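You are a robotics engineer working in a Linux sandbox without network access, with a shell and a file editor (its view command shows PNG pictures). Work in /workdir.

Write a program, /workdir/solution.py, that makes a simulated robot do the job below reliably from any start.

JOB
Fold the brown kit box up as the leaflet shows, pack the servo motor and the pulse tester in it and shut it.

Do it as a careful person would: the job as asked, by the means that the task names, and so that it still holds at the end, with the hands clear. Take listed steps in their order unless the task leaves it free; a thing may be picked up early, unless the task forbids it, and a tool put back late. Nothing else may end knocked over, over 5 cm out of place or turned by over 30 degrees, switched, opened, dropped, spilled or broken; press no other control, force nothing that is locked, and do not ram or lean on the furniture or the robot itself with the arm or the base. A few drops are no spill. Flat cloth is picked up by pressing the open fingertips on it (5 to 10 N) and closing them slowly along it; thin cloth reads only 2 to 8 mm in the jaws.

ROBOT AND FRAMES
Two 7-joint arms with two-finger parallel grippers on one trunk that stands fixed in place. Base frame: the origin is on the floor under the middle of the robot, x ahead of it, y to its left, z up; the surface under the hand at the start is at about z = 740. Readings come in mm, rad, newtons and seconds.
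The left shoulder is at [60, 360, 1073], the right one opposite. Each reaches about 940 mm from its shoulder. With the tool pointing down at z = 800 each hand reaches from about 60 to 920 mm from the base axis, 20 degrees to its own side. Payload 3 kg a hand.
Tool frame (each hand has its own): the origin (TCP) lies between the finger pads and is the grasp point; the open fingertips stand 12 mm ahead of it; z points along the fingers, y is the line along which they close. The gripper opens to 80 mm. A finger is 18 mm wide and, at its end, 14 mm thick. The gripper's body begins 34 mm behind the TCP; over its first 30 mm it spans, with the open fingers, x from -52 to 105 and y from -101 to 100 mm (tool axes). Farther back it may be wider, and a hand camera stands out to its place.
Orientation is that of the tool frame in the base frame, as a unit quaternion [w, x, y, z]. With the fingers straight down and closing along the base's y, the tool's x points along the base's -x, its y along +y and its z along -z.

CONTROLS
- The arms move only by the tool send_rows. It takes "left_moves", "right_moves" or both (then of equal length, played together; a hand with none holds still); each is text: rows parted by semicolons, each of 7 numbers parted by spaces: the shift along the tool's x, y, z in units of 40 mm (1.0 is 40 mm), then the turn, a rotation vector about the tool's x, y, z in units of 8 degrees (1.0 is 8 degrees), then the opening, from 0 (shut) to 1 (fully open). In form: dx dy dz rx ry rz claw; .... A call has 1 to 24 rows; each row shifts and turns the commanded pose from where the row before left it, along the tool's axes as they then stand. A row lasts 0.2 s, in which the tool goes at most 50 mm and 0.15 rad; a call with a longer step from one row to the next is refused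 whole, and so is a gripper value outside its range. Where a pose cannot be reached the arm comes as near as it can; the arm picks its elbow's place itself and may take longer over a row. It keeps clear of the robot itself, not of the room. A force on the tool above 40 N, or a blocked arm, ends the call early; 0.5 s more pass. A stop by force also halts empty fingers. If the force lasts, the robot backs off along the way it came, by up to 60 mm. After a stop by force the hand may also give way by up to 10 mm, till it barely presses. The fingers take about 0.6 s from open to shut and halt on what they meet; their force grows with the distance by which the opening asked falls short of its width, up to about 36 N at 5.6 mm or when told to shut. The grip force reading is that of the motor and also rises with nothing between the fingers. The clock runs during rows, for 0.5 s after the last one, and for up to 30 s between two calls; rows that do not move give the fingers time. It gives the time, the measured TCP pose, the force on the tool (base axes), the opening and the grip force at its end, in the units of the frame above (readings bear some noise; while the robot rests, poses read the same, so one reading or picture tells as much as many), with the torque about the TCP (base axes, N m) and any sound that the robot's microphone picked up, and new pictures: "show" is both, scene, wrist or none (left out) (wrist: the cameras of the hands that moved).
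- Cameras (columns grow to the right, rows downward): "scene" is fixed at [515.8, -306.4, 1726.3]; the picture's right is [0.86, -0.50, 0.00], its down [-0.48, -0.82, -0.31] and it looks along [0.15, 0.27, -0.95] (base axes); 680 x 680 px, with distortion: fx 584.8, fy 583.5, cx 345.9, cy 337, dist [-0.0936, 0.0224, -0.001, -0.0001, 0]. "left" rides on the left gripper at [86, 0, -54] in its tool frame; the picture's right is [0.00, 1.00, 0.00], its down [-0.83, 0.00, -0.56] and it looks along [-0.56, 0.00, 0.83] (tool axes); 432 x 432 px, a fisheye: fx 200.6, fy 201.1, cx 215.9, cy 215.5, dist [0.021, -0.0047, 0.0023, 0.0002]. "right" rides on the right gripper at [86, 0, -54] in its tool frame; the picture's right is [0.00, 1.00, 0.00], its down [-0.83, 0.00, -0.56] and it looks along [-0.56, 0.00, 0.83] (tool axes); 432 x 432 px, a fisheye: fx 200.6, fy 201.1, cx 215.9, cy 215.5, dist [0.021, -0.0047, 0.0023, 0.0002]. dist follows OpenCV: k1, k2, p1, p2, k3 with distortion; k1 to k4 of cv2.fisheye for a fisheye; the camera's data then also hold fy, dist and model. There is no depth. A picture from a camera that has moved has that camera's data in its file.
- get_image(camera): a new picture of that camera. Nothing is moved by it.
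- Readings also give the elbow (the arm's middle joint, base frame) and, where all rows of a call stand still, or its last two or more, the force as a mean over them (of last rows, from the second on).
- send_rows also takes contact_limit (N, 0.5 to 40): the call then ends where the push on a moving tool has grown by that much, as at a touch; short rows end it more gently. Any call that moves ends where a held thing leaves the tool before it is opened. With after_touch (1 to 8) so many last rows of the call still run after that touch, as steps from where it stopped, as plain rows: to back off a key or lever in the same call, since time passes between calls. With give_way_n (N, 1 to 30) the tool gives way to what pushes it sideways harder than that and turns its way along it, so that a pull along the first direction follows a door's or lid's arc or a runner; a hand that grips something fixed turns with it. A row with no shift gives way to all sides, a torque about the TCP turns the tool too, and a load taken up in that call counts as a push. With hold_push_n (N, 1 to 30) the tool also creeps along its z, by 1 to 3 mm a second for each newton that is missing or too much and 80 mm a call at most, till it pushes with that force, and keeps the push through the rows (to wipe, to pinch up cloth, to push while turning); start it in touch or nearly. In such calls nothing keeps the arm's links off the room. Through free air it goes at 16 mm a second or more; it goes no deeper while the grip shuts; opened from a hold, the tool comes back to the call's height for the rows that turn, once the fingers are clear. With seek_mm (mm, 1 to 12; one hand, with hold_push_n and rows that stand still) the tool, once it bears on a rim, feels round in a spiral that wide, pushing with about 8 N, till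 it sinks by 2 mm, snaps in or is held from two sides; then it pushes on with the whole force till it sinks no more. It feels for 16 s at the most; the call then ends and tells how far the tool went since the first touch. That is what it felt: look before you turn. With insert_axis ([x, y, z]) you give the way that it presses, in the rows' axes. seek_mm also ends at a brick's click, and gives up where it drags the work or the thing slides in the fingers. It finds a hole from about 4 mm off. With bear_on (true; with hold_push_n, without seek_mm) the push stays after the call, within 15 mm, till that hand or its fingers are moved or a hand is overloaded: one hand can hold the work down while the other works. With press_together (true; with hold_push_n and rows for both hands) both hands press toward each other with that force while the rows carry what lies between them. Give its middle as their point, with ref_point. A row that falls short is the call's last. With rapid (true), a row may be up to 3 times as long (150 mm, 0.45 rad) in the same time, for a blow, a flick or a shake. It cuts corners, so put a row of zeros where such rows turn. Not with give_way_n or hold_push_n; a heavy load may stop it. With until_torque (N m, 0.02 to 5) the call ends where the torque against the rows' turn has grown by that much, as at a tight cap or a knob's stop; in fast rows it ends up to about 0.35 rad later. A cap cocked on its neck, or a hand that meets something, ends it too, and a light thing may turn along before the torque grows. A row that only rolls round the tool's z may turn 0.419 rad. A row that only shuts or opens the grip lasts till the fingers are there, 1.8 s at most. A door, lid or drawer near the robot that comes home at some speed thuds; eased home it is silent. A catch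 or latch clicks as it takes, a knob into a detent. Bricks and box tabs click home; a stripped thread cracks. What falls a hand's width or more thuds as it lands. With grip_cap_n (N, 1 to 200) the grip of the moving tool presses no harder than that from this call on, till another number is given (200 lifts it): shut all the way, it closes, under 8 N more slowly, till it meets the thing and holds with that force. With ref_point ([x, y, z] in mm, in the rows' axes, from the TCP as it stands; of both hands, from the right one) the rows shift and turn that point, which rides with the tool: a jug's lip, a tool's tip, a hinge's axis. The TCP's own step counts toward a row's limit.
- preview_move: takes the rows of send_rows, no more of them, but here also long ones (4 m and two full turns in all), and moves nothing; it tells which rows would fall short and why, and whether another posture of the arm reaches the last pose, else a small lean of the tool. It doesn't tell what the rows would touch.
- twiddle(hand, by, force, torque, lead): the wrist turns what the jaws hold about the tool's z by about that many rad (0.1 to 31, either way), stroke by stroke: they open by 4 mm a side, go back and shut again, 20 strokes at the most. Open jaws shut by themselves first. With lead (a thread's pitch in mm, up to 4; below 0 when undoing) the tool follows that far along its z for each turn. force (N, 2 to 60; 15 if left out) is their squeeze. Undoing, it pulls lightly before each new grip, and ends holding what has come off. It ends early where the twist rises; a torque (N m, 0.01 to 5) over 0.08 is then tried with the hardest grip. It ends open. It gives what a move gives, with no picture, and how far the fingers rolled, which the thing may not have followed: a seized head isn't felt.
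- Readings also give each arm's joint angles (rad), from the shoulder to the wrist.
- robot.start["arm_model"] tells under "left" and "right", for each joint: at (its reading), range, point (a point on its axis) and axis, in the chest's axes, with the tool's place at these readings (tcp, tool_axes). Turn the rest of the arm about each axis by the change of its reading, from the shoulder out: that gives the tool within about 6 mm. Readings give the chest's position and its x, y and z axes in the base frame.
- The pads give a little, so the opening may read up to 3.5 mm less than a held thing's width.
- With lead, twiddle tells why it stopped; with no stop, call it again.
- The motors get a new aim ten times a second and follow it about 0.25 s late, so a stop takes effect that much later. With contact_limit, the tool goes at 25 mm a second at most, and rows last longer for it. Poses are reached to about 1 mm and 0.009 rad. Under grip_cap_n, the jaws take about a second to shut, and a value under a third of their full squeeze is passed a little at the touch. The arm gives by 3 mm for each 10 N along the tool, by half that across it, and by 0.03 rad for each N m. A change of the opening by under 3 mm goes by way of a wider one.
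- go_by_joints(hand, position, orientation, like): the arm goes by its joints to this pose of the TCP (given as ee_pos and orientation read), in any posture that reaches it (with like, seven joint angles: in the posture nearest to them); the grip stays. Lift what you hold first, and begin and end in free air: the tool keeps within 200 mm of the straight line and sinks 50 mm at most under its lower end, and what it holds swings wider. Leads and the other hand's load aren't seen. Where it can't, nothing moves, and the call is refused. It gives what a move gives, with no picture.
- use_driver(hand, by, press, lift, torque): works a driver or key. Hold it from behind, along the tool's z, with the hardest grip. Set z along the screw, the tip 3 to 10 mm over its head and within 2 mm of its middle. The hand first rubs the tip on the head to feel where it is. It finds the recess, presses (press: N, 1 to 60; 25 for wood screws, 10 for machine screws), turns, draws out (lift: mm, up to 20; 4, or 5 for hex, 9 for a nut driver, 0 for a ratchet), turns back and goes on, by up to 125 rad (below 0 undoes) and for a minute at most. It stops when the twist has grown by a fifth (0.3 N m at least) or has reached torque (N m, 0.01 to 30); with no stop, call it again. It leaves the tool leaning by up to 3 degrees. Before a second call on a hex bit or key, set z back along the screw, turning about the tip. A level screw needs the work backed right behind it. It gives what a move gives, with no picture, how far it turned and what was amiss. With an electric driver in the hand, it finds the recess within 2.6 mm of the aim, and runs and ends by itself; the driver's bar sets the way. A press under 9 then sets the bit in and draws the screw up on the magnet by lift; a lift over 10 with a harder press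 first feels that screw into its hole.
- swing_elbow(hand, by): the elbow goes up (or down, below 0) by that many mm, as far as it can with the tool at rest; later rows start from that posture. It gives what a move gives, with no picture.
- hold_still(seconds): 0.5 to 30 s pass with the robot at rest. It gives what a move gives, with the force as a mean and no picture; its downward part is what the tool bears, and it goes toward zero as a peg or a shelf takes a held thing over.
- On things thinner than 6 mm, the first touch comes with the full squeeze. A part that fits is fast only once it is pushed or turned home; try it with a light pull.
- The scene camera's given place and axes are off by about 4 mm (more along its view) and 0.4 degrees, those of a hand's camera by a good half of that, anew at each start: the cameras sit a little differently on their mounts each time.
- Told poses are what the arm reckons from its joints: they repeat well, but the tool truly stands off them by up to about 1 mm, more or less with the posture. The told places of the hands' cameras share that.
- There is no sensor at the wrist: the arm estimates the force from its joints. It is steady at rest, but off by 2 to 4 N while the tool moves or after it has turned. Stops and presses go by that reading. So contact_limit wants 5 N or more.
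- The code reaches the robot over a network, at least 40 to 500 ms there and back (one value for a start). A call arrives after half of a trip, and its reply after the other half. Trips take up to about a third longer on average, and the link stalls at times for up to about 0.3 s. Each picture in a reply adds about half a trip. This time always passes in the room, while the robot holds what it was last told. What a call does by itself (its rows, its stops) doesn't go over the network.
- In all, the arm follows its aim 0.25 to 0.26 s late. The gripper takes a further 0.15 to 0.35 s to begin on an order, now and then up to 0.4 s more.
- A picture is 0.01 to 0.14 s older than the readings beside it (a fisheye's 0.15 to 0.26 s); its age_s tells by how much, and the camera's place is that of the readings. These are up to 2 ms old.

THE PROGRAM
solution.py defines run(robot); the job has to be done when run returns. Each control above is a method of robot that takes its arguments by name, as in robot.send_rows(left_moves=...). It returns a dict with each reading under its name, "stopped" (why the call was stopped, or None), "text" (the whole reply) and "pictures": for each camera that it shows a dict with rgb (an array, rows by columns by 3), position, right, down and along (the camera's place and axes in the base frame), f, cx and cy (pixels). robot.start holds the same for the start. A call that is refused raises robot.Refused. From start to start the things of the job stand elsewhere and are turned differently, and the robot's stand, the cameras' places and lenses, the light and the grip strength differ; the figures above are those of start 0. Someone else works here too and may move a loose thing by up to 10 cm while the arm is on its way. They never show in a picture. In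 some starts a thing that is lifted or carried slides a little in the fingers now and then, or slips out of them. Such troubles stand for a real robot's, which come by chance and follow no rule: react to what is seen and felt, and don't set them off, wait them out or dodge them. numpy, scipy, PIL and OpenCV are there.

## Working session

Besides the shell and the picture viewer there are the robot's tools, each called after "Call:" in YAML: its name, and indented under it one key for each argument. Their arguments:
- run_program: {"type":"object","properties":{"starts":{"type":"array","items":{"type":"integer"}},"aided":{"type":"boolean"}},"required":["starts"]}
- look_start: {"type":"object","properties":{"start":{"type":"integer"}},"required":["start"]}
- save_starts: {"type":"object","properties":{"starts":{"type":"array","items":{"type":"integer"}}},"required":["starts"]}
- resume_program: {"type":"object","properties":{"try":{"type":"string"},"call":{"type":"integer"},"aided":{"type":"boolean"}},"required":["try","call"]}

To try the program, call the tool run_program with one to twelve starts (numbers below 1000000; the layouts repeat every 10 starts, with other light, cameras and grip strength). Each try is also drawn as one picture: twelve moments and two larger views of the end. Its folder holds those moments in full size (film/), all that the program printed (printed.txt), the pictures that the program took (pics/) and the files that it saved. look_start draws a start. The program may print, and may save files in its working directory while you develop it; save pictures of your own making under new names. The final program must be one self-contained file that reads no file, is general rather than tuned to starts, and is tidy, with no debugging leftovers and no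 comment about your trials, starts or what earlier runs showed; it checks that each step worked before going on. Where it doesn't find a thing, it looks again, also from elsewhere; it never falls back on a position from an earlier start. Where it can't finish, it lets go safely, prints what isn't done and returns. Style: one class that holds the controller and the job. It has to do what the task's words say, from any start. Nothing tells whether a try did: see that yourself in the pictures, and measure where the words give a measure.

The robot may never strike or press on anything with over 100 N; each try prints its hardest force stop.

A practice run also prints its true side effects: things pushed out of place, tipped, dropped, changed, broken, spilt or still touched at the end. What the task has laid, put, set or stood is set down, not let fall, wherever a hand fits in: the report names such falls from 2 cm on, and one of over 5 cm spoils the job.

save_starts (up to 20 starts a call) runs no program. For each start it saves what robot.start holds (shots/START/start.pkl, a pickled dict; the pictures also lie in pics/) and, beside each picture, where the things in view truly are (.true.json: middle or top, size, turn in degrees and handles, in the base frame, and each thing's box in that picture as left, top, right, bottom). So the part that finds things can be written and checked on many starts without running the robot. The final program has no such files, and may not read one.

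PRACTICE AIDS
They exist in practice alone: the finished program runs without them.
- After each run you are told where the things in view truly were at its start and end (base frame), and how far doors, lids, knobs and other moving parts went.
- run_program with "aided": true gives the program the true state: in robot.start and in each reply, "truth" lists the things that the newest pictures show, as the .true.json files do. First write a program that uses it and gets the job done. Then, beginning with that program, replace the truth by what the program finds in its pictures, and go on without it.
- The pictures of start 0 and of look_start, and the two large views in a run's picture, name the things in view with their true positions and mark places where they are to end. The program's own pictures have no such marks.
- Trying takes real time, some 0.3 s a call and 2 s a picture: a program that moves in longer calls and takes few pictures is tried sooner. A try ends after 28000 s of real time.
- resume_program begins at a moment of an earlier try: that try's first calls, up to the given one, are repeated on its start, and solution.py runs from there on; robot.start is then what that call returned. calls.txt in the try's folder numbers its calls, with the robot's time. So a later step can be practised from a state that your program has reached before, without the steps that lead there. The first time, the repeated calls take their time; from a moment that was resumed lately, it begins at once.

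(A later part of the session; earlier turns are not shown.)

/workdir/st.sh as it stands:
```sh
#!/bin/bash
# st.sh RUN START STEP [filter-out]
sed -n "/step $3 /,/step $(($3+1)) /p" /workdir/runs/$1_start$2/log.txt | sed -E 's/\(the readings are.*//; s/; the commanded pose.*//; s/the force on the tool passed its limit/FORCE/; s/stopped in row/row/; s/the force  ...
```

Call:
run_program:
  starts: [62,257,247,211,251,10,214,203,258,245]
  aided: true

```text
start 62: the program ran to its end; ended at 778 s after 345 calls; force stops 0; side effects: none; picture: runs/051_start62/film.png
truly, at the start (base frame, mm): brown kit box middle [663.0, -180.0, 741.0], turned 175.0 degrees; servo motor middle [893.0, -98.0, 750.0], turned 45.0 degrees; brown kit box inside top [662.0, -182.0, 743.0], turned 175.0 degrees; pulse tester middle [853.0, 10.0, 750.0], turned 151.0 degrees; brown kit box right back ear middle [547.0, -280.0, 741.0], turned to 0.0 degrees (shut 90.0, open 0.0); brown kit box right lid wing middle [547.0, -390.0, 741.0], turned to 0.0 degrees (shut 90.0, open 0.0); clogged carbon filter middle [660.0, 160.0, 754.0], turned -99.0 degrees; white knob nut middle [800.0, 265.0, 823.0], turned -90.0 degrees; brown kit box lid middle [643.0, -395.0, 741.0], turned to 0.0 degrees (shut 90.0, open 0.0); brown kit box back wall middle [652.0, -290.0, 741.0], turned to -0.0 degrees (shut 90.0, open 0.0); brown kit box right side middle [557.0, -170.0, 741.0], turned to -0.0 degrees (shut 90.0, open 0.0); absorber grille middle [800.0, 340.0, 822.0], turned -90.0 degrees; brown kit box lid flap middle [633.0, -496.0, 741.0], turned to 0.0 degrees (shut 90.0, open 0.0); brown kit box left lid wing middle [737.0, -407.0, 741.0], turned to 0.0 degrees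 (shut 90.0, open 0.0); brown kit box left back ear middle [757.0, -300.0, 741.0], turned to 0.0 degrees (shut 90.0, open 0.0); brown kit box inner wall middle [678.0, -16.0, 741.0], turned to 0.0 degrees (shut 90.0, open 0.0)
truly, at the end (base frame, mm): brown kit box middle [645.0, -40.0, 741.0], turned 180.0 degrees; brown kit box inside top [645.0, -42.0, 743.0], turned 180.0 degrees; absorber grille middle [800.0, 340.0, 822.0], turned -90.0 degrees; white knob nut middle [800.0, 265.0, 823.0], turned -90.0 degrees; clogged carbon filter middle [660.0, 160.0, 754.0], turned -99.0 degrees; brown kit box back wall middle [645.0, -128.0, 766.0], turned to 87.5 degrees (shut 90.0, open 0.0); smoke absorber middle [800.0, 340.0, 783.0], turned -90.0 degrees; brown kit box right lid wing middle [570.0, -44.0, 769.0], turned to 95.5 degrees (shut 90.0, open 0.0); brown kit box right side middle [564.0, -40.0, 766.0], turned to 90.7 degrees (shut 90.0, open 0.0); brown kit box wall top middle [645.0, 44.0, 790.0], turned to 77.2 degrees (shut 90.0, open 0.0); brown kit box lid middle [645.0, -47.0, 788.0], turned to 93.8 degrees (shut 90.0, open 0.0)
truly, parts that move: brown kit box right back ear turns from 90 (shut) to 0 (open) degrees: 0 at the start, -25 to 164.2 on the way, 89.5 at the end; brown kit box right lid wing turns from 90 (shut) to 0 (open) degrees: 0 at the start, 0 to 172 on the way, 95.5 at the end; brown kit box lid turns from 90 (shut) to 0 (open) degrees: 0 at the start, -0.8 to 93.8 on the way, 93.8 at the end; brown kit box back wall turns from 90 (shut) to 0 (open) degrees: -0 at the start, -1.8 to 90.5 on the way, 87.5 at the end; brown kit box right side turns from 90 (shut) to 0 (open) degrees: -0 at the start, -0 to 145.7 on the way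, 90.7 at the end; brown kit box lid flap turns from 90 (shut) to 0 (open) degrees: 0 at the start, -0.1 to 91.4 on the way, 85.9 at the end; brown kit box left lid wing turns from 90 (shut) to 0 (open) degrees: 0 at the start, 0 to 172 on the way, 95.3 at the end; brown kit box left back ear turns from 90 (shut) to 0 (open) degrees: 0 at the start, -28.5 to 161.6 on the way, 89.7 at the end

start 257: the program ran to its end; ended at 732 s after 307 calls; force stops 0; side effects: none; picture: runs/051_start257/film.png
truly, at the start (base frame, mm): brown kit box middle [712.0, 0.0, 741.0], turned -164.0 degrees; servo motor middle [734.0, 214.0, 750.0], turned 170.0 degrees; brown kit box inside top [712.0, -2.0, 743.0], turned -164.0 degrees; pulse tester middle [828.0, 304.0, 750.0], turned 115.0 degrees; brown kit box right back ear middle [641.0, -136.0, 741.0], turned to 0.0 degrees (shut 90.0, open 0.0); brown kit box right lid wing middle [681.0, -238.0, 741.0], turned to 0.0 degrees (shut 90.0, open 0.0); brown kit box right side middle [610.0, -30.0, 741.0], turned to -0.0 degrees (shut 90.0, open 0.0); brown kit box back wall middle [742.0, -107.0, 741.0], turned to -0.0 degrees (shut 90.0, open 0.0); brown kit box lid middle [772.0, -208.0, 741.0], turned to 0.0 degrees (shut 90.0, open 0.0); brown kit box right front ear middle [579.0, 78.0, 741.0], turned to -0.0 degrees (shut 90.0, open 0.0); brown kit box lid flap middle [800.0, -305.0, 741.0], turned to 0.0 degrees (shut 90.0, open 0.0); brown kit box left back ear middle [844.0, -77.0, 742.0], turned to 0.0 degrees (shut 90.0, open 0.0); brown kit box front wall middle [681.0, 106.0, 741.0], turned to -0.0 degrees (shut 90.0, open 0.0); brown kit box left lid wing middle [864.0, -185.0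, 741.0], turned to 0.0 degrees (shut 90.0, open 0.0); brown kit box wall top middle [673.0, 132.0, 741.0], turned to 0.0 degrees (shut 90.0, open 0.0); brown kit box left side middle [813.0, 29.0, 741.0], turned to -0.0 degrees (shut 90.0, open 0.0)
truly, at the end (base frame, mm): brown kit box inside top [646.0, -38.0, 743.0], turned -180.0 degrees; clogged carbon filter middle [660.0, 410.0, 754.0], turned -99.0 degrees; white knob nut middle [800.0, 515.0, 823.0], turned -90.0 degrees; brown kit box back wall middle [646.0, -124.0, 766.0], turned to 87.5 degrees (shut 90.0, open 0.0); absorber grille middle [800.0, 590.0, 822.0], turned -90.0 degrees; brown kit box right lid wing middle [571.0, -41.0, 769.0], turned to 95.7 degrees (shut 90.0, open 0.0); brown kit box right side middle [565.0, -37.0, 766.0], turned to 91.2 degrees (shut 90.0, open 0.0); brown kit box wall top middle [646.0, 47.0, 790.0], turned to 76.2 degrees (shut 90.0, open 0.0); smoke absorber middle [800.0, 590.0, 783.0], turned -90.0 degrees; brown kit box lid middle [646.0, -44.0, 787.0], turned to 94.1 degrees (shut 90.0, open 0.0)
truly, parts that move: brown kit box right back ear turns from 90 (shut) to 0 (open) degrees: 0 at the start, -27.5 to 167 on the way, 89.5 at the end; brown kit box right lid wing turns from 90 (shut) to 0 (open) degrees: 0 at the start, 0 to 172 on the way, 95.7 at the end; brown kit box right side turns from 90 (shut) to 0 (open) degrees: -0 at the start, -0 to 146.6 on the way, 91.2 at the end; brown kit box back wall turns from 90 (shut) to 0 (open) degrees: -0 at the start, -1.6 to 90.5 on the way, 87.5 at the end; brown kit box lid turns from 90 (shut) to 0 (open) degrees: 0 at the start, -0.7 to 94.1 on the way, 94.1 at the end; brown kit box right front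 ear turns from 90 (shut) to 0 (open) degrees: -0 at the start, -27.5 to 157.1 on the way, 89.6 at the end; brown kit box lid flap turns from 90 (shut) to 0 (open) degrees: 0 at the start, 0 to 91.5 on the way, 85.6 at the end; brown kit box left back ear turns from 90 (shut) to 0 (open) degrees: 0 at the start, -27.6 to 162.9 on the way, 89.7 at the end

start 247: the program ran to its end; ended at 724 s after 305 calls; force stops 0; side effects: none; picture: runs/051_start247/film.png
truly, at the start (base frame, mm): brown kit box middle [712.0, 0.0, 741.0], turned -164.0 degrees; servo motor middle [734.0, 214.0, 750.0], turned 170.0 degrees; brown kit box inside top [712.0, -2.0, 743.0], turned -164.0 degrees; pulse tester middle [828.0, 304.0, 750.0], turned 115.0 degrees; brown kit box right lid wing middle [681.0, -238.0, 741.0], turned to 0.0 degrees (shut 90.0, open 0.0); brown kit box right back ear middle [641.0, -136.0, 741.0], turned to 0.0 degrees (shut 90.0, open 0.0); brown kit box lid middle [772.0, -208.0, 741.0], turned to 0.0 degrees (shut 90.0, open 0.0); brown kit box back wall middle [742.0, -107.0, 741.0], turned to -0.0 degrees (shut 90.0, open 0.0); brown kit box right side middle [610.0, -30.0, 741.0], turned to -0.0 degrees (shut 90.0, open 0.0); brown kit box lid flap middle [800.0, -305.0, 741.0], turned to 0.0 degrees (shut 90.0, open 0.0); brown kit box left lid wing middle [864.0, -185.0, 741.0], turned to 0.0 degrees (shut 90.0, open 0.0); clogged carbon filter middle [660.0, 410.0, 754.0], turned -99.0 degrees; brown kit box left back ear middle [844.0, -77.0, 742.0], turned to 0.0 degrees (shut 90.0, open 0.0); brown kit box right front ear middle [579.0, 78.0, 741.0], turned to -0.0 degrees (shut 90.0, open 0.0); brown kit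 box left side middle [813.0, 29.0, 741.0], turned to -0.0 degrees (shut 90.0, open 0.0); white knob nut middle [800.0, 515.0, 823.0], turned -90.0 degrees
truly, at the end (base frame, mm): brown kit box middle [647.0, -36.0, 741.0], turned 180.0 degrees; brown kit box inside top [647.0, -38.0, 743.0], turned 180.0 degrees; clogged carbon filter middle [660.0, 410.0, 754.0], turned -99.0 degrees; white knob nut middle [800.0, 515.0, 823.0], turned -90.0 degrees; brown kit box back wall middle [647.0, -124.0, 766.0], turned to 87.5 degrees (shut 90.0, open 0.0); absorber grille middle [800.0, 590.0, 822.0], turned -90.0 degrees; brown kit box right lid wing middle [572.0, -41.0, 769.0], turned to 95.8 degrees (shut 90.0, open 0.0); brown kit box right side middle [566.0, -36.0, 766.0], turned to 90.4 degrees (shut 90.0, open 0.0); smoke absorber middle [800.0, 590.0, 783.0], turned -90.0 degrees; brown kit box wall top middle [647.0, 47.0, 790.0], turned to 76.3 degrees (shut 90.0, open 0.0)
truly, parts that move: brown kit box right lid wing turns from 90 (shut) to 0 (open) degrees: 0 at the start, 0 to 172 on the way, 95.8 at the end; brown kit box right back ear turns from 90 (shut) to 0 (open) degrees: 0 at the start, -29.3 to 165.9 on the way, 89.4 at the end; brown kit box lid turns from 90 (shut) to 0 (open) degrees: 0 at the start, -0.9 to 93.9 on the way, 93.8 at the end; brown kit box back wall turns from 90 (shut) to 0 (open) degrees: -0 at the start, -1.9 to 90.5 on the way, 87.5 at the end; brown kit box right side turns from 90 (shut) to 0 (open) degrees: -0 at the start, -0 to 147.4 on the way, 90.4 at the end; brown kit box lid flap turns from 90 (shut) to 0 (open) degrees: 0 at the start, 0 to 91.7 on the way, 85.9 at the end; brown kit box left lid wing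 turns from 90 (shut) to 0 (open) degrees: 0 at the start, 0 to 172 on the way, 95.4 at the end; brown kit box left back ear turns from 90 (shut) to 0 (open) degrees: 0 at the start, -26.3 to 163.3 on the way, 89.4 at the end

start 211: the program ran to its end; ended at 880 s after 427 calls; force stops 0; side effects: none; picture: runs/051_start211/film.png
truly, at the start (base frame, mm): brown kit box middle [742.0, -58.0, 741.0], turned -178.0 degrees; servo motor middle [632.0, 201.0, 750.0], turned 151.0 degrees; brown kit box inside top [742.0, -59.0, 743.0], turned -178.0 degrees; pulse tester middle [740.0, 195.0, 750.0], turned -61.0 degrees; clogged carbon filter middle [660.0, 360.0, 754.0], turned -99.0 degrees; white knob nut middle [800.0, 465.0, 823.0], turned -90.0 degrees; brown kit box right back ear middle [641.0, -172.0, 741.0], turned to 0.0 degrees (shut 90.0, open 0.0); brown kit box inner wall middle [735.0, 107.0, 741.0], turned to 0.0 degrees (shut 90.0, open 0.0); brown kit box right side middle [636.0, -62.0, 741.0], turned to 0.0 degrees (shut 90.0, open 0.0); brown kit box right lid wing middle [655.0, -281.0, 741.0], turned to 0.0 degrees (shut 90.0, open 0.0); brown kit box wall top middle [736.0, 80.0, 741.0], turned to -0.0 degrees (shut 90.0, open 0.0); brown kit box right front ear middle [632.0, 51.0, 741.0], turned to -0.0 degrees (shut 90.0, open 0.0); brown kit box front wall middle [737.0, 53.0, 741.0], turned to -0.0 degrees (shut 90.0, open 0.0); absorber grille middle [800.0, 540.0, 822.0], turned -90.0 degrees; brown kit box back wall middle [746.0, -168.0, 741.0], turned to -0.0 degrees (shut 90.0, open 0.0); brown kit box lid middle [750.0, -274.0, 741.0], turned to 0.0 degrees (shut 90.0, open 0.0)
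truly, at the end (base frame, mm): brown kit box middle [647.0, -35.0, 741.0], turned -180.0 degrees; brown kit box inside top [647.0, -36.0, 743.0], turned -180.0 degrees; clogged carbon filter middle [660.0, 360.0, 754.0], turned -99.0 degrees; white knob nut middle [800.0, 465.0, 823.0], turned -90.0 degrees; absorber grille middle [800.0, 540.0, 822.0], turned -90.0 degrees; brown kit box back wall middle [647.0, -122.0, 766.0], turned to 87.5 degrees (shut 90.0, open 0.0); smoke absorber middle [800.0, 540.0, 783.0], turned -90.0 degrees; white knob nut middle [800.0, 615.0, 823.0], turned -90.0 degrees; brown kit box right lid wing middle [572.0, -39.0, 769.0], turned to 95.5 degrees (shut 90.0, open 0.0); brown kit box wall top middle [647.0, 49.0, 790.0], turned to 75.8 degrees (shut 90.0, open 0.0); brown kit box right side middle [565.0, -35.0, 766.0], turned to 89.9 degrees (shut 90.0, open 0.0)
truly, parts that move: brown kit box right back ear turns from 90 (shut) to 0 (open) degrees: 0 at the start, -28.1 to 166.7 on the way, 89.4 at the end; brown kit box inner wall turns from 90 (shut) to 0 (open) degrees: 0 at the start, 0 to 121.7 on the way, 103.1 at the end; brown kit box right side turns from 90 (shut) to 0 (open) degrees: 0 at the start, 0 to 147.2 on the way, 89.9 at the end; brown kit box right lid wing turns from 90 (shut) to 0 (open) degrees: 0 at the start, 0 to 172 on the way, 95.5 at the end; brown kit box wall top turns from 90 (shut) to 0 (open) degrees: -0 at the start, -0.2 to 80.5 on the way, 75.8 at the end; brown kit box right front ear turns from 90 (shut) to 0 (open) degrees: -0 at the start, -28.1 to 157.5 on the way, 89.6 at the end; brown kit box front wall turns from 90 (shut) to 0 (open) degrees: -0 at the start, -0 to 93.3 on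 the way, 89.6 at the end; brown kit box back wall turns from 90 (shut) to 0 (open) degrees: -0 at the start, -1.7 to 90.5 on the way, 87.5 at the end

start 251: the program ran to its end; ended at 717 s after 305 calls; force stops 0; side effects: none; picture: runs/051_start251/film.png
truly, at the start (base frame, mm): brown kit box middle [742.0, -58.0, 741.0], turned -178.0 degrees; servo motor middle [632.0, 201.0, 750.0], turned 151.0 degrees; brown kit box inside top [742.0, -59.0, 743.0], turned -178.0 degrees; pulse tester middle [740.0, 195.0, 750.0], turned -61.0 degrees; clogged carbon filter middle [660.0, 360.0, 754.0], turned -99.0 degrees; brown kit box right front ear middle [632.0, 51.0, 741.0], turned to -0.0 degrees (shut 90.0, open 0.0); brown kit box inner wall middle [735.0, 107.0, 741.0], turned to 0.0 degrees (shut 90.0, open 0.0); brown kit box wall top middle [736.0, 80.0, 741.0], turned to -0.0 degrees (shut 90.0, open 0.0); brown kit box right back ear middle [641.0, -172.0, 741.0], turned to 0.0 degrees (shut 90.0, open 0.0); white knob nut middle [800.0, 465.0, 823.0], turned -90.0 degrees; brown kit box right lid wing middle [655.0, -281.0, 741.0], turned to 0.0 degrees (shut 90.0, open 0.0); brown kit box front wall middle [737.0, 53.0, 741.0], turned to -0.0 degrees (shut 90.0, open 0.0); brown kit box right side middle [636.0, -62.0, 741.0], turned to 0.0 degrees (shut 90.0, open 0.0); brown kit box back wall middle [746.0, -168.0, 741.0], turned to -0.0 degrees (shut 90.0, open 0.0); brown kit box lid middle [750.0, -274.0, 741.0], turned to 0.0 degrees (shut 90.0, open 0.0); absorber grille middle [800.0, 540.0, 822.0], turned -90.0 degrees
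truly, at the end (base frame, mm): clogged carbon filter middle [660.0, 360.0, 754.0], turned -99.0 degrees; white knob nut middle [800.0, 465.0, 823.0], turned -90.0 degrees; absorber grille middle [800.0, 540.0, 822.0], turned -90.0 degrees; brown kit box back wall middle [648.0, -125.0, 766.0], turned to 87.4 degrees (shut 90.0, open 0.0); smoke absorber middle [800.0, 540.0, 783.0], turned -90.0 degrees; white knob nut middle [800.0, 615.0, 823.0], turned -90.0 degrees; brown kit box right lid wing middle [573.0, -41.0, 771.0], turned to 95.6 degrees (shut 90.0, open 0.0); brown kit box right side middle [567.0, -37.0, 766.0], turned to 90.4 degrees (shut 90.0, open 0.0); brown kit box wall top middle [649.0, 46.0, 790.0], turned to 77.1 degrees (shut 90.0, open 0.0); brown kit box lid middle [648.0, -45.0, 789.0], turned to 92.9 degrees (shut 90.0, open 0.0)
truly, parts that move: brown kit box right front ear turns from 90 (shut) to 0 (open) degrees: -0 at the start, -28 to 156.7 on the way, 89.6 at the end; brown kit box inner wall turns from 90 (shut) to 0 (open) degrees: 0 at the start, 0 to 121.7 on the way, 101.9 at the end; brown kit box wall top turns from 90 (shut) to 0 (open) degrees: -0 at the start, -0.2 to 81.8 on the way, 77.1 at the end; brown kit box right back ear turns from 90 (shut) to 0 (open) degrees: 0 at the start, -28 to 161.9 on the way, 89.4 at the end; brown kit box right lid wing turns from 90 (shut) to 0 (open) degrees: 0 at the start, 0 to 172 on the way, 95.6 at the end; brown kit box front wall turns from 90 (shut) to 0 (open) degrees: -0 at the start, -0 to 93.2 on the way, 89.6 at the end; brown kit box right side turns from 90 (shut) to 0 (open) degrees: 0 at the start, 0 to 147.1 on the way, 90.4 at the end; brown kit box back wall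 turns from 90 (shut) to 0 (open) degrees: -0 at the start, -1.9 to 90.5 on the way, 87.4 at the end

start 10: the program ran to its end; ended at 752 s after 356 calls; force stops 0; side effects: none; picture: runs/051_start10/film.png
truly, at the start (base frame, mm): brown kit box middle [680.0, -113.0, 741.0], turned 177.0 degrees; servo motor middle [675.0, 140.0, 750.0], turned 103.0 degrees; brown kit box inside top [680.0, -115.0, 743.0], turned 177.0 degrees; pulse tester middle [881.0, 118.0, 750.0], turned -160.0 degrees; brown kit box back wall middle [675.0, -224.0, 741.0], turned to -0.0 degrees (shut 90.0, open 0.0); brown kit box right back ear middle [569.0, -218.0, 741.0], turned to 0.0 degrees (shut 90.0, open 0.0); brown kit box right side middle [574.0, -108.0, 741.0], turned to 0.0 degrees (shut 90.0, open 0.0); brown kit box lid middle [670.0, -329.0, 741.0], turned to 0.0 degrees (shut 90.0, open 0.0); brown kit box right lid wing middle [574.0, -328.0, 741.0], turned to 0.0 degrees (shut 90.0, open 0.0); brown kit box left back ear middle [780.0, -228.0, 741.0], turned to 0.0 degrees (shut 90.0, open 0.0); brown kit box left lid wing middle [765.0, -336.0, 741.0], turned to 0.0 degrees (shut 90.0, open 0.0); brown kit box left side middle [785.0, -118.0, 741.0], turned to 0.0 degrees (shut 90.0, open 0.0); clogged carbon filter middle [660.0, 310.0, 754.0], turned -99.0 degrees; brown kit box lid flap middle [666.0, -430.0, 741.0], turned to 0.0 degrees (shut 90.0, open 0.0); brown kit box front wall middle [685.0, -2.0, 741.0], turned to -0.0 degrees (shut 90.0, open 0.0); brown kit box right front ear middle [579.0, 4.0, 741.0], turned to -0.0 degrees (shut 90.0, open 0.0)
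truly, at the end (base frame, mm): brown kit box middle [648.0, -38.0, 741.0], turned 180.0 degrees; brown kit box inside top [648.0, -39.0, 743.0], turned 180.0 degrees; clogged carbon filter middle [660.0, 310.0, 754.0], turned -99.0 degrees; white knob nut middle [800.0, 415.0, 823.0], turned -90.0 degrees; absorber grille middle [800.0, 490.0, 822.0], turned -90.0 degrees; brown kit box back wall middle [648.0, -125.0, 766.0], turned to 87.5 degrees (shut 90.0, open 0.0); white knob nut middle [800.0, 565.0, 823.0], turned -90.0 degrees; smoke absorber middle [800.0, 490.0, 783.0], turned -90.0 degrees; brown kit box right lid wing middle [573.0, -42.0, 769.0], turned to 95.5 degrees (shut 90.0, open 0.0); brown kit box right side middle [567.0, -38.0, 766.0], turned to 90.4 degrees (shut 90.0, open 0.0); brown kit box wall top middle [648.0, 46.0, 790.0], turned to 77.8 degrees (shut 90.0, open 0.0); brown kit box lid middle [648.0, -45.0, 788.0], turned to 93.6 degrees (shut 90.0, open 0.0)
truly, parts that move: brown kit box back wall turns from 90 (shut) to 0 (open) degrees: -0 at the start, -1.9 to 90.5 on the way, 87.5 at the end; brown kit box right back ear turns from 90 (shut) to 0 (open) degrees: 0 at the start, -29 to 166.4 on the way, 89.4 at the end; brown kit box right side turns from 90 (shut) to 0 (open) degrees: 0 at the start, 0 to 147.4 on the way, 90.4 at the end; brown kit box lid turns from 90 (shut) to 0 (open) degrees: 0 at the start, -0.9 to 93.6 on the way, 93.6 at the end; brown kit box right lid wing turns from 90 (shut) to 0 (open) degrees: 0 at the start, 0 to 172 on the way, 95.5 at the end; brown kit box left back ear turns from 90 (shut) to 0 (open) degrees: 0 at the start, -28 to 162.6 on the way, 89.6 at the end; brown kit box left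 lid wing turns from 90 (shut) to 0 (open) degrees: 0 at the start, 0 to 172 on the way, 94.8 at the end; brown kit box left side turns from 90 (shut) to 0 (open) degrees: 0 at the start, 0 to 147 on the way, 89.4 at the end

start 214: the program ran to its end; ended at 739 s after 315 calls; force stops 0; side effects: none; picture: runs/051_start214/film.png
truly, at the start (base frame, mm): brown kit box middle [750.0, -248.0, 741.0], turned -177.0 degrees; servo motor middle [620.0, 98.0, 750.0], turned -50.0 degrees; brown kit box inside top [750.0, -250.0, 743.0], turned -177.0 degrees; pulse tester middle [769.0, 0.0, 750.0], turned -99.0 degrees; brown kit box right back ear middle [651.0, -364.0, 741.0], turned to 0.0 degrees (shut 90.0, open 0.0); brown kit box right lid wing middle [667.0, -473.0, 741.0], turned to 0.0 degrees (shut 90.0, open 0.0); brown kit box right side middle [645.0, -254.0, 741.0], turned to 0.0 degrees (shut 90.0, open 0.0); brown kit box back wall middle [756.0, -359.0, 741.0], turned to -0.0 degrees (shut 90.0, open 0.0); brown kit box lid middle [762.0, -464.0, 741.0], turned to 0.0 degrees (shut 90.0, open 0.0); brown kit box right front ear middle [639.0, -142.0, 741.0], turned to -0.0 degrees (shut 90.0, open 0.0); brown kit box lid flap middle [768.0, -565.0, 741.0], turned to 0.0 degrees (shut 90.0, open 0.0); brown kit box left lid wing middle [858.0, -462.0, 741.0], turned to 0.0 degrees (shut 90.0, open 0.0); brown kit box left back ear middle [862.0, -352.0, 741.0], turned to 0.0 degrees (shut 90.0, open 0.0); brown kit box front wall middle [744.0, -138.0, 741.0], turned to -0.0 degrees (shut 90.0, open 0.0); brown kit box wall top middle [743.0, -110.0, 741.0], turned to -0.0 degrees (shut 90.0, open 0.0); brown kit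 box left side middle [856.0, -242.0, 741.0], turned to 0.0 degrees (shut 90.0, open 0.0)
truly, at the end (base frame, mm): clogged carbon filter middle [660.0, 260.0, 754.0], turned -99.0 degrees; white knob nut middle [800.0, 365.0, 823.0], turned -90.0 degrees; absorber grille middle [800.0, 440.0, 822.0], turned -90.0 degrees; white knob nut middle [800.0, 515.0, 823.0], turned -90.0 degrees; smoke absorber middle [800.0, 440.0, 783.0], turned -90.0 degrees; brown kit box back wall middle [648.0, -124.0, 766.0], turned to 87.4 degrees (shut 90.0, open 0.0); brown kit box right lid wing middle [573.0, -40.0, 770.0], turned to 95.7 degrees (shut 90.0, open 0.0); brown kit box right side middle [567.0, -36.0, 766.0], turned to 90.0 degrees (shut 90.0, open 0.0); brown kit box wall top middle [649.0, 47.0, 790.0], turned to 77.9 degrees (shut 90.0, open 0.0)
truly, parts that move: brown kit box right back ear turns from 90 (shut) to 0 (open) degrees: 0 at the start, -28.4 to 162.5 on the way, 89.9 at the end; brown kit box right lid wing turns from 90 (shut) to 0 (open) degrees: 0 at the start, 0 to 172 on the way, 95.7 at the end; brown kit box right side turns from 90 (shut) to 0 (open) degrees: 0 at the start, 0 to 147.2 on the way, 90 at the end; brown kit box back wall turns from 90 (shut) to 0 (open) degrees: -0 at the start, -1.6 to 90.5 on the way, 87.4 at the end; brown kit box lid turns from 90 (shut) to 0 (open) degrees: 0 at the start, -0.7 to 93 on the way, 93 at the end; brown kit box right front ear turns from 90 (shut) to 0 (open) degrees: -0 at the start, -28.4 to 158.1 on the way, 89.6 at the end; brown kit box lid flap turns from 90 (shut) to 0 (open) degrees: 0 at the start, 0 to 91.9 on the way, 86.7 at the end; brown kit box left lid wing turns from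 90 (shut) to 0 (open) degrees: 0 at the start, 0 to 172 on the way, 95.2 at the end

start 203: the program ran to its end; ended at 747 s after 300 calls; force stops 0; side effects: none; picture: runs/051_start203/film.png
truly, at the start (base frame, mm): brown kit box middle [671.0, 14.0, 741.0], turned -167.0 degrees; servo motor middle [756.0, 218.0, 750.0], turned -95.0 degrees; brown kit box inside top [671.0, 12.0, 743.0], turned -167.0 degrees; pulse tester middle [882.0, 136.0, 750.0], turned -103.0 degrees; brown kit box inner wall middle [635.0, 175.0, 741.0], turned to 0.0 degrees (shut 90.0, open 0.0); brown kit box wall top middle [641.0, 148.0, 741.0], turned to -0.0 degrees (shut 90.0, open 0.0); brown kit box right front ear middle [543.0, 100.0, 741.0], turned to -0.0 degrees (shut 90.0, open 0.0); clogged carbon filter middle [660.0, 410.0, 754.0], turned -99.0 degrees; brown kit box front wall middle [647.0, 122.0, 741.0], turned to -0.0 degrees (shut 90.0, open 0.0); brown kit box right lid wing middle [625.0, -221.0, 741.0], turned to 0.0 degrees (shut 90.0, open 0.0); brown kit box right back ear middle [592.0, -117.0, 741.0], turned to 0.0 degrees (shut 90.0, open 0.0); brown kit box left front ear middle [749.0, 146.0, 741.0], turned to -0.0 degrees (shut 90.0, open 0.0); brown kit box lid middle [718.0, -198.0, 741.0], turned to 0.0 degrees (shut 90.0, open 0.0); brown kit box back wall middle [695.0, -95.0, 741.0], turned to -0.0 degrees (shut 90.0, open 0.0); brown kit box right side middle [568.0, -9.0, 741.0], turned to 0.0 degrees (shut 90.0, open 0.0); brown kit box lid flap middle [740.0, -296.0, 741.0], turned to 0.0 degrees (shut 90.0, open 0.0)
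truly, at the end (base frame, mm): brown kit box middle [648.0, -38.0, 741.0], turned 180.0 degrees; brown kit box inside top [648.0, -40.0, 743.0], turned 180.0 degrees; clogged carbon filter middle [660.0, 410.0, 754.0], turned -99.0 degrees; white knob nut middle [800.0, 515.0, 823.0], turned -90.0 degrees; brown kit box back wall middle [647.0, -125.0, 766.0], turned to 87.5 degrees (shut 90.0, open 0.0); absorber grille middle [800.0, 590.0, 822.0], turned -90.0 degrees; brown kit box right lid wing middle [573.0, -42.0, 769.0], turned to 96.2 degrees (shut 90.0, open 0.0); brown kit box right side middle [567.0, -37.0, 766.0], turned to 90.3 degrees (shut 90.0, open 0.0); smoke absorber middle [800.0, 590.0, 783.0], turned -90.0 degrees; brown kit box wall top middle [648.0, 46.0, 790.0], turned to 77.7 degrees (shut 90.0, open 0.0); brown kit box lid middle [648.0, -45.0, 788.0], turned to 93.6 degrees (shut 90.0, open 0.0)
truly, parts that move: brown kit box inner wall turns from 90 (shut) to 0 (open) degrees: 0 at the start, 0 to 120.6 on the way, 101.3 at the end; brown kit box wall top turns from 90 (shut) to 0 (open) degrees: -0 at the start, -0.2 to 82 on the way, 77.7 at the end; brown kit box right front ear turns from 90 (shut) to 0 (open) degrees: -0 at the start, -29 to 145.9 on the way, 89.6 at the end; brown kit box front wall turns from 90 (shut) to 0 (open) degrees: -0 at the start, -0 to 93.7 on the way, 89.6 at the end; brown kit box right lid wing turns from 90 (shut) to 0 (open) degrees: 0 at the start, 0 to 172 on the way, 96.2 at the end; brown kit box right back ear turns from 90 (shut) to 0 (open) degrees: 0 at the start, -29 to 163.5 on the way, 89.4 at the end; brown kit box left front ear turns from 90 (shut) to 0 (open) degrees: -0 at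 the start, -26.9 to 158.6 on the way, 89.6 at the end; brown kit box lid turns from 90 (shut) to 0 (open) degrees: 0 at the start, -0.7 to 93.6 on the way, 93.6 at the end

start 258: the program ran to its end; ended at 717 s after 309 calls; force stops 0; side effects: none; picture: runs/051_start258/film.png
truly, at the start (base frame, mm): brown kit box middle [666.0, -11.0, 741.0], turned -178.0 degrees; servo motor middle [846.0, 310.0, 750.0], turned 101.0 degrees; brown kit box inside top [666.0, -13.0, 743.0], turned -178.0 degrees; pulse tester middle [815.0, 200.0, 750.0], turned -75.0 degrees; brown kit box right back ear middle [565.0, -126.0, 741.0], turned to 0.0 degrees (shut 90.0, open 0.0); brown kit box right lid wing middle [579.0, -235.0, 741.0], turned to 0.0 degrees (shut 90.0, open 0.0); brown kit box right side middle [561.0, -16.0, 741.0], turned to 0.0 degrees (shut 90.0, open 0.0); brown kit box back wall middle [671.0, -122.0, 741.0], turned to -0.0 degrees (shut 90.0, open 0.0); brown kit box lid middle [675.0, -228.0, 741.0], turned to 0.0 degrees (shut 90.0, open 0.0); clogged carbon filter middle [660.0, 410.0, 754.0], turned -99.0 degrees; brown kit box lid flap middle [679.0, -328.0, 741.0], turned to 0.0 degrees (shut 90.0, open 0.0); brown kit box right front ear middle [556.0, 97.0, 741.0], turned to -0.0 degrees (shut 90.0, open 0.0); brown kit box inner wall middle [660.0, 154.0, 741.0], turned to 0.0 degrees (shut 90.0, open 0.0); brown kit box left back ear middle [776.0, -117.0, 741.0], turned to 0.0 degrees (shut 90.0, open 0.0); brown kit box left lid wing middle [771.0, -227.0, 741.0], turned to 0.0 degrees (shut 90.0, open 0.0); brown kit box wall top middle [661.0, 127.0, 741.0], turned to -0.0 degrees (shut 90.0, open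 0.0)
truly, at the end (base frame, mm): brown kit box middle [646.0, -37.0, 741.0], turned -180.0 degrees; brown kit box inside top [646.0, -38.0, 743.0], turned -180.0 degrees; clogged carbon filter middle [660.0, 410.0, 754.0], turned -99.0 degrees; white knob nut middle [800.0, 515.0, 823.0], turned -90.0 degrees; brown kit box back wall middle [646.0, -124.0, 766.0], turned to 87.5 degrees (shut 90.0, open 0.0); absorber grille middle [800.0, 590.0, 822.0], turned -90.0 degrees; brown kit box right lid wing middle [571.0, -41.0, 770.0], turned to 95.8 degrees (shut 90.0, open 0.0); brown kit box right side middle [565.0, -37.0, 766.0], turned to 91.3 degrees (shut 90.0, open 0.0); smoke absorber middle [800.0, 590.0, 783.0], turned -90.0 degrees; brown kit box wall top middle [646.0, 47.0, 790.0], turned to 76.0 degrees (shut 90.0, open 0.0); brown kit box lid middle [646.0, -44.0, 788.0], turned to 93.5 degrees (shut 90.0, open 0.0)
truly, parts that move: brown kit box right back ear turns from 90 (shut) to 0 (open) degrees: 0 at the start, -31 to 162.7 on the way, 89.5 at the end; brown kit box right lid wing turns from 90 (shut) to 0 (open) degrees: 0 at the start, 0 to 172 on the way, 95.8 at the end; brown kit box right side turns from 90 (shut) to 0 (open) degrees: 0 at the start, 0 to 147.9 on the way, 91.3 at the end; brown kit box back wall turns from 90 (shut) to 0 (open) degrees: -0 at the start, -1.7 to 90.5 on the way, 87.5 at the end; brown kit box lid turns from 90 (shut) to 0 (open) degrees: 0 at the start, -0.7 to 93.5 on the way, 93.5 at the end; brown kit box lid flap turns from 90 (shut) to 0 (open) degrees: 0 at the start, 0 to 91.3 on the way, 86.2 at the end; brown kit box right front ear turns from 90 (shut) to 0 (open) degrees: -0 at the start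, -31 to 160.3 on the way, 89.6 at the end; brown kit box inner wall turns from 90 (shut) to 0 (open) degrees: 0 at the start, 0 to 120.4 on the way, 102.9 at the end

start 245: the program ran to its end; ended at 678 s after 292 calls; force stops 0; side effects: none; picture: runs/051_start245/film.png
truly, at the start (base frame, mm): brown kit box middle [709.0, -165.0, 741.0], turned -174.0 degrees; servo motor middle [801.0, 134.0, 750.0], turned 85.0 degrees; brown kit box inside top [709.0, -167.0, 743.0], turned -174.0 degrees; pulse tester middle [710.0, 130.0, 750.0], turned -145.0 degrees; clogged carbon filter middle [710.0, 310.0, 754.0], turned -99.0 degrees; brown kit box right back ear middle [615.0, -285.0, 741.0], turned to 0.0 degrees (shut 90.0, open 0.0); brown kit box right side middle [604.0, -176.0, 741.0], turned to 0.0 degrees (shut 90.0, open 0.0); white knob nut middle [850.0, 415.0, 823.0], turned -90.0 degrees; brown kit box right lid wing middle [636.0, -393.0, 741.0], turned to 0.0 degrees (shut 90.0, open 0.0); brown kit box right front ear middle [593.0, -64.0, 741.0], turned to -0.0 degrees (shut 90.0, open 0.0); brown kit box back wall middle [720.0, -275.0, 741.0], turned to -0.0 degrees (shut 90.0, open 0.0); absorber grille middle [850.0, 490.0, 822.0], turned -90.0 degrees; brown kit box lid middle [731.0, -380.0, 741.0], turned to 0.0 degrees (shut 90.0, open 0.0); brown kit box inner wall middle [693.0, -1.0, 741.0], turned to 0.0 degrees (shut 90.0, open 0.0); brown kit box front wall middle [698.0, -55.0, 741.0], turned to -0.0 degrees (shut 90.0, open 0.0); brown kit box wall top middle [696.0, -28.0, 741.0], turned to -0.0 degrees (shut 90.0, open 0.0)
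truly, at the end (base frame, mm): brown kit box inside top [697.0, 12.0, 743.0], turned -180.0 degrees; clogged carbon filter middle [710.0, 310.0, 754.0], turned -99.0 degrees; white knob nut middle [850.0, 415.0, 823.0], turned -90.0 degrees; absorber grille middle [850.0, 490.0, 822.0], turned -90.0 degrees; brown kit box wall top middle [697.0, 97.0, 790.0], turned to 78.0 degrees (shut 90.0, open 0.0); brown kit box front wall middle [697.0, 100.0, 766.0], turned to 89.5 degrees (shut 90.0, open 0.0); brown kit box inner wall middle [697.0, 93.0, 767.0], turned to 101.0 degrees (shut 90.0, open 0.0); brown kit box lid flap middle [697.0, 89.0, 765.0], turned to 85.6 degrees (shut 90.0, open 0.0)
truly, parts that move: brown kit box right back ear turns from 90 (shut) to 0 (open) degrees: 0 at the start, -28.3 to 163.3 on the way, 89.4 at the end; brown kit box right side turns from 90 (shut) to 0 (open) degrees: 0 at the start, 0 to 147.2 on the way, 90.3 at the end; brown kit box right lid wing turns from 90 (shut) to 0 (open) degrees: 0 at the start, 0 to 172 on the way, 95.8 at the end; brown kit box right front ear turns from 90 (shut) to 0 (open) degrees: -0 at the start, -28.3 to 157.3 on the way, 89.6 at the end; brown kit box back wall turns from 90 (shut) to 0 (open) degrees: -0 at the start, -1.7 to 90.5 on the way, 87.5 at the end; brown kit box lid turns from 90 (shut) to 0 (open) degrees: 0 at the start, -0.7 to 94.1 on the way, 94.1 at the end; brown kit box inner wall turns from 90 (shut) to 0 (open) degrees: 0 at the start, 0 to 121.7 on the way, 101 at the end; brown kit box front wall turns from 90 (shut) to 0 (open) degrees: -0 at the start, -0 to 93.3 on the way, 89.5 at the end
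```

```bash
cd /workdir; cat lg2.sh; ./lg2.sh 051 '*' 170 | head -120; tail -qn1 runs/051*/log.txt
```

```text
#!/bin/bash
# only troubles, big errors, clicks
for d in /workdir/runs/$1_start${2:-*}; do echo "##### $d"; awk '
/^=== step/ {step=$3; next}
/^ERR/ { l=$0; gsub(/[\[\]]/," ",l); n=split(l,a," "); big=(a[2]>2.4||a[2]<-2.4||a[3]>2.4||a[3]<-2.4||a[4]>1.2||a[4]<-1.2); for(i=5;i<=n;i++){ if(a[i]!~/\?$/ && a[i]!~/^(wt|iw|ffe|nfe|fbe|nbe)/ && a[i]!~/:[-+][0-5]$/) big=1}; if(big) print "s" step, $0; next}
/While trying.*stopped in/ {next}
/lock_front.*held thing/ {next}
/While trying|DROP|BUG|^Not done|stopped|heard|reach|Stopped|Traceback|Error|  File|^The box|^ITEM.*False/ {print "s" step, $0}' $d/log.txt | sed -E 's/\(the readings are.*//; s/; the commanded pose.*//; s/the force on the tool passed its limit/FORCE/' | grep -av 'changed by as much' | cut -c1-${3:-190}; done
##### /workdir/runs/051_start10
s6   [181 t=347] lock_front>bear l[624.3 -43.4 756.7] F[ 5.   0.1 26.4] o10 heard: click, click
s18 ERR [ 1.2 -0.1 -0.4] ffe:-4 nfe:-4 fbe:-6? nbe:-5? iw:-4 lid:-6 
s19 The box is folded, packed and shut.
##### /workdir/runs/051_start203
s6   [126 t=303] lock_front>grip l[620.7 -40.7 757.6] F[ 2.1 -0.4 25. ] o11 cap5 heard: click, click
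s19 The box is folded, packed and shut.
##### /workdir/runs/051_start211
s6   [249 t=462] lock_front>grip l[651.9 -39.2 757.8] F[ 3.  -1.2 25. ] o10 cap2 heard: click, click
s15   [364 t=730] pack>set_down l[609.3 122.  824.9] F[-0.6 -3.5  1.8] o21 stopped in row 9 (left hand): the held thing left the tool
s18 ERR [0.5 0.4 0.1] ffe:-4 nfe:-4 fbe:-4? nbe:-4? wt:-6 iw:-14 lid:-5 flap:-19 
s19 The box is folded, packed and shut.
##### /workdir/runs/051_start214
s6   [165 t=373] lock_front>grip l[621.3 -39.4 757.9] F[ 0.9  2.8 24.8] o10 cap2 heard: click, click
s18 ERR [ 0.3  0.1 -0.4] ffe:-4 nfe:-5 fbe:-6? nbe:-5? wt:-23 lid:-6 
s19 The box is folded, packed and shut.
##### /workdir/runs/051_start245
s6   [142 t=316] lock_front>bear l[669.    9.9 757.5] F[ 2.4 -0.2 26.4] o11 heard: click, click
s19 The box is folded, packed and shut.
##### /workdir/runs/051_start247
s6   [141 t=323] lock_front>grip l[621.2 -40.3 757.6] F[ 2.   5.9 23.2] o11 cap2 heard: click, click
s19 The box is folded, packed and shut.
##### /workdir/runs/051_start251
s6   [141 t=315] lock_front>bear l[620.4 -41.5 758.1] F[ 3.1  2.7 24.7] o10 heard: click, click
s19 The box is folded, packed and shut.
##### /workdir/runs/051_start257
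s6   [144 t=329] lock_front>bear l[621.6 -39.2 757.6] F[-0.3  0.2 27.8] o10 heard: click, click
s19 The box is folded, packed and shut.
##### /workdir/runs/051_start258
s1 ITEM servo motor False None  truth [846. 310. 101.] tilt 0
s6   [132 t=291] lock_front>grip l[620.3 -40.1 758.1] F[ 1.4  1.3 24.6] o9 cap5 heard: click, click
s6 ITEM servo motor False [850.  309.1  96. ]  truth [846. 310. 101.] tilt 0
s14 ITEM servo motor False [852.3 311.4 113. ]  truth [846. 310. 101.] tilt 0
s19 The box is folded, packed and shut.
##### /workdir/runs/051_start62
s1 ITEM servo motor False None  truth [893. -98.  45.] tilt 0
s6   [126 t=270] lock_front>bear l[617.4 -42.8 757.6] F[ 6.6  2.4 24.1] o10 heard: click, click
s6 ITEM servo motor False [ 894.3 -100.5   40. ]  truth [893. -98.  45.] tilt 0
s16 While trying to pack the pulse tester: the pulse tester is not between the fingers
s17 ERR [ 1. -1.  0.] ffe:-4 nfe:-8 fbe:-7? nbe:-5? lid:-7 
s19 The box is folded, packed and shut.
The box is folded, packed and shut.
The box is folded, packed and shut.
The box is folded, packed and shut.
The box is folded, packed and shut.
The box is folded, packed and shut.
The box is folded, packed and shut.
The box is folded, packed and shut.
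The box is folded, packed and shut.
The box is folded, packed and shut.
The box is folded, packed and shut.
```

```bash
cd /workdir; for s in 211 10 214 62; do echo "# $s"; grep -a '^==' runs/051_start$s/log.txt | sed 's/=== step //; s/ at call /@/' | cut -c1-30 | tr '\n' ';'; echo; done; ./st.sh 051 62 16 | grep -av '^BOX\|^ERR' | cut -c1-150 | head -30
```

```text
# 211
1@5: fold the far side;== bring the box to the edge;== set the servo motor aside;== set the pulse tester aside;2@49: fold the near side;3@60: fold the back ears;4@80: fold the front ears;5@99: raise the front wall;6@110: lock the front wall;7@256: hand the servo motor ov;8@256: hand the pulse tester o;9@256: raise the back wall;== bring the box to the edge;== set the servo motor aside;== set the pulse tester aside;10@282: lay the lid down;11@293: fold the far wing;12@305: fold the near wing;== bring the box to the edge;== set the servo motor aside;== set the pulse tester aside;13@329: fold the flap;14@340: raise the back wall;15@356: pack the servo motor;16@387: pack the pulse tester;17@402: shut the box;== raise the back wall;18@418: push the box onto the ;19@425: shut the box;
# 10
1@5: fold the far side;== bring the box to the edge;== set the servo motor aside;== set the pulse tester aside;2@34: fold the near side;3@47: fold the back ears;4@68: fold the front ears;5@87: raise the front wall;6@98: lock the front wall;7@189: hand the servo motor ov;8@189: hand the pulse tester o;9@189: raise the back wall;== bring the box to the edge;== set the servo motor aside;== set the pulse tester aside;10@215: lay the lid down;11@226: fold the far wing;12@238: fold the near wing;== bring the box to the edge;== set the servo motor aside;== set the pulse tester aside;13@262: fold the flap;14@273: raise the back wall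;15@289: pack the servo motor;16@305: pack the pulse tester;17@331: shut the box;== raise the back wall;18@347: push the box onto the ;19@354: shut the box;
# 214
1@5: fold the far side;== bring the box to the edge;== set the servo motor aside;== set the pulse tester aside;2@73: fold the near side;3@84: fold the back ears;4@105: fold the front ears;5@124: raise the front wall;6@135: lock the front wall;7@173: hand the servo motor ov;8@173: hand the pulse tester o;9@173: raise the back wall;== bring the box to the edge;== set the servo motor aside;== set the pulse tester aside;10@199: lay the lid down;11@210: fold the far wing;12@221: fold the near wing;13@233: fold the flap;14@243: raise the back wall;15@259: pack the servo motor;16@275: pack the pulse tester;17@290: shut the box;== raise the back wall;18@306: push the box onto the ;19@313: shut the box;
# 62
1@5: fold the far side;== bring the box to the edge;== set the pulse tester aside;== set the servo motor aside;2@37: fold the near side;3@48: fold the back ears;4@68: fold the front ears;5@87: raise the front wall;6@98: lock the front wall;7@138: hand the servo motor ov;8@161: hand the pulse tester o;9@161: raise the back wall;== bring the box to the edge;== set the servo motor aside;== set the pulse tester aside;10@188: lay the lid down;11@199: fold the far wing;12@210: fold the near wing;== bring the box to the edge;== set the servo motor aside;== set the pulse tester aside;13@234: fold the flap;14@245: raise the back wall;15@261: pack the servo motor;16@277: pack the pulse tester;17@320: shut the box;== raise the back wall;18@336: push the box onto the ;19@343: shut the box;
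=== step 16 at call 277: pack the pulse tester
  [278 t=616] locate>fly l[743.3 -14.9 901. ] F[ 0.7 -1.3  1.6] o80 
ITEM pulse tester True [851.9   8.7 151. ]  truth [853.  10. 151.] tilt 0
  [280 t=620] draw_near>fly l[786.2  38.9 850.2] F[ 0.2 -0.4  0.1] o80 
  [281 t=621] draw_near>take_hold l[840.9  14.7 831.4] F[0.  0.3 0.4] o80 
  [282 t=624] draw_near>take_hold l[841.1  14.4 775.5] F[ 0.1 -1.   1.2] o80 row 14 (left): TOUCH
  [283 t=626] draw_near>take_hold l[840.6  14.8 806.9] F[ 2.3  0.  -2.5] o80 
  [284 t=632] take_hold>grip l[840.6  14.7 807.2] F[ 2.   0.  -2.7] o0 cap12 
While trying to pack the pulse tester: the pulse tester is not between the fingers
  [285 t=634] let_go>grip l[840.6  14.7 807.2] F[ 2.1 -0.2 -2.5] o45 cap200 
  [286 t=635] let_go>rise l[840.4  15.1 901.9] F[ 0.3 -1.8 -1.6] o45 
  [290 t=647] park>fly r[ 479.6 -396.4 1012.6] F[ 2.1  1.2 -1.1] o80 
  [291 t=650] locate>fly l[743.8 -15.7 902.1] F[-0.9 -1.1 -1.5] o80 
ITEM pulse tester True [884.   58.3 159. ]  truth [885.  59. 157.] tilt 0
  [293 t=652] locate>fly l[768.8  34.1 902.3] F[ 0.7 -1.3  0.6] o80 
ITEM pulse tester True [883.8  57.4 157. ]  truth [885.  59. 157.] tilt 0
  [295 t=655] locate>fly l[768.1  33.8 902.3] F[ 0.4 -1.4 -0.8] o80 
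ITEM pulse tester True [883.9  57.6 157. ]  truth [885.  59. 157.] tilt 0
  [297 t=659] draw_near>fly l[805.7  86.7 850.4] F[ 0.  -1.3  0.2] o80 
  [298 t=660] draw_near>take_hold l[862.5  67.6 832.2] F[-0.5 -0.6 -1.1] o80 
  [299 t=664] draw_near>take_hold l[862.2  66.9 761.3] F[ 0.6 -0.7  1.5] o80 
  [300 t=668] take_hold>grip l[862.2  67.  761.3] F[ 0.6 -1.2  1.6] o40 cap12 
  [301 t=670] pick_up>draw_near l[749.5 107.7 761.5] F[-0.8 -0.3  0.8] o40 
  [302 t=672] release>grip l[749.5 107.7 761.5] F[-0.4 -0.4  0.7] o56 cap200 
  [303 t=674] draw_near>grip l[749.5 107.6 761.5] F[-0.9 -0.4  0.5] o80 
  [304 t=675] fly>rise l[749.6 107.6 901. ] F[ 0.6 -0.2 -0.5] o80 
  [305 t=678] locate>fly l[696.3  55.6 901.1] F[0.2 0.7 1.3] o80 
ITEM pulse tester True [770.9  98.9 158. ]  truth [772.  99. 158.] tilt 0
  [307 t=684] pack>pick_up l[770.9  99.2 901.8] F[ 0.9  2.3 -1.7] o64 
  [308 t=685] pick_up>take_hold l[771.   99.1 829.1] F[ 2.2  1.2 -0.1] o64 
```

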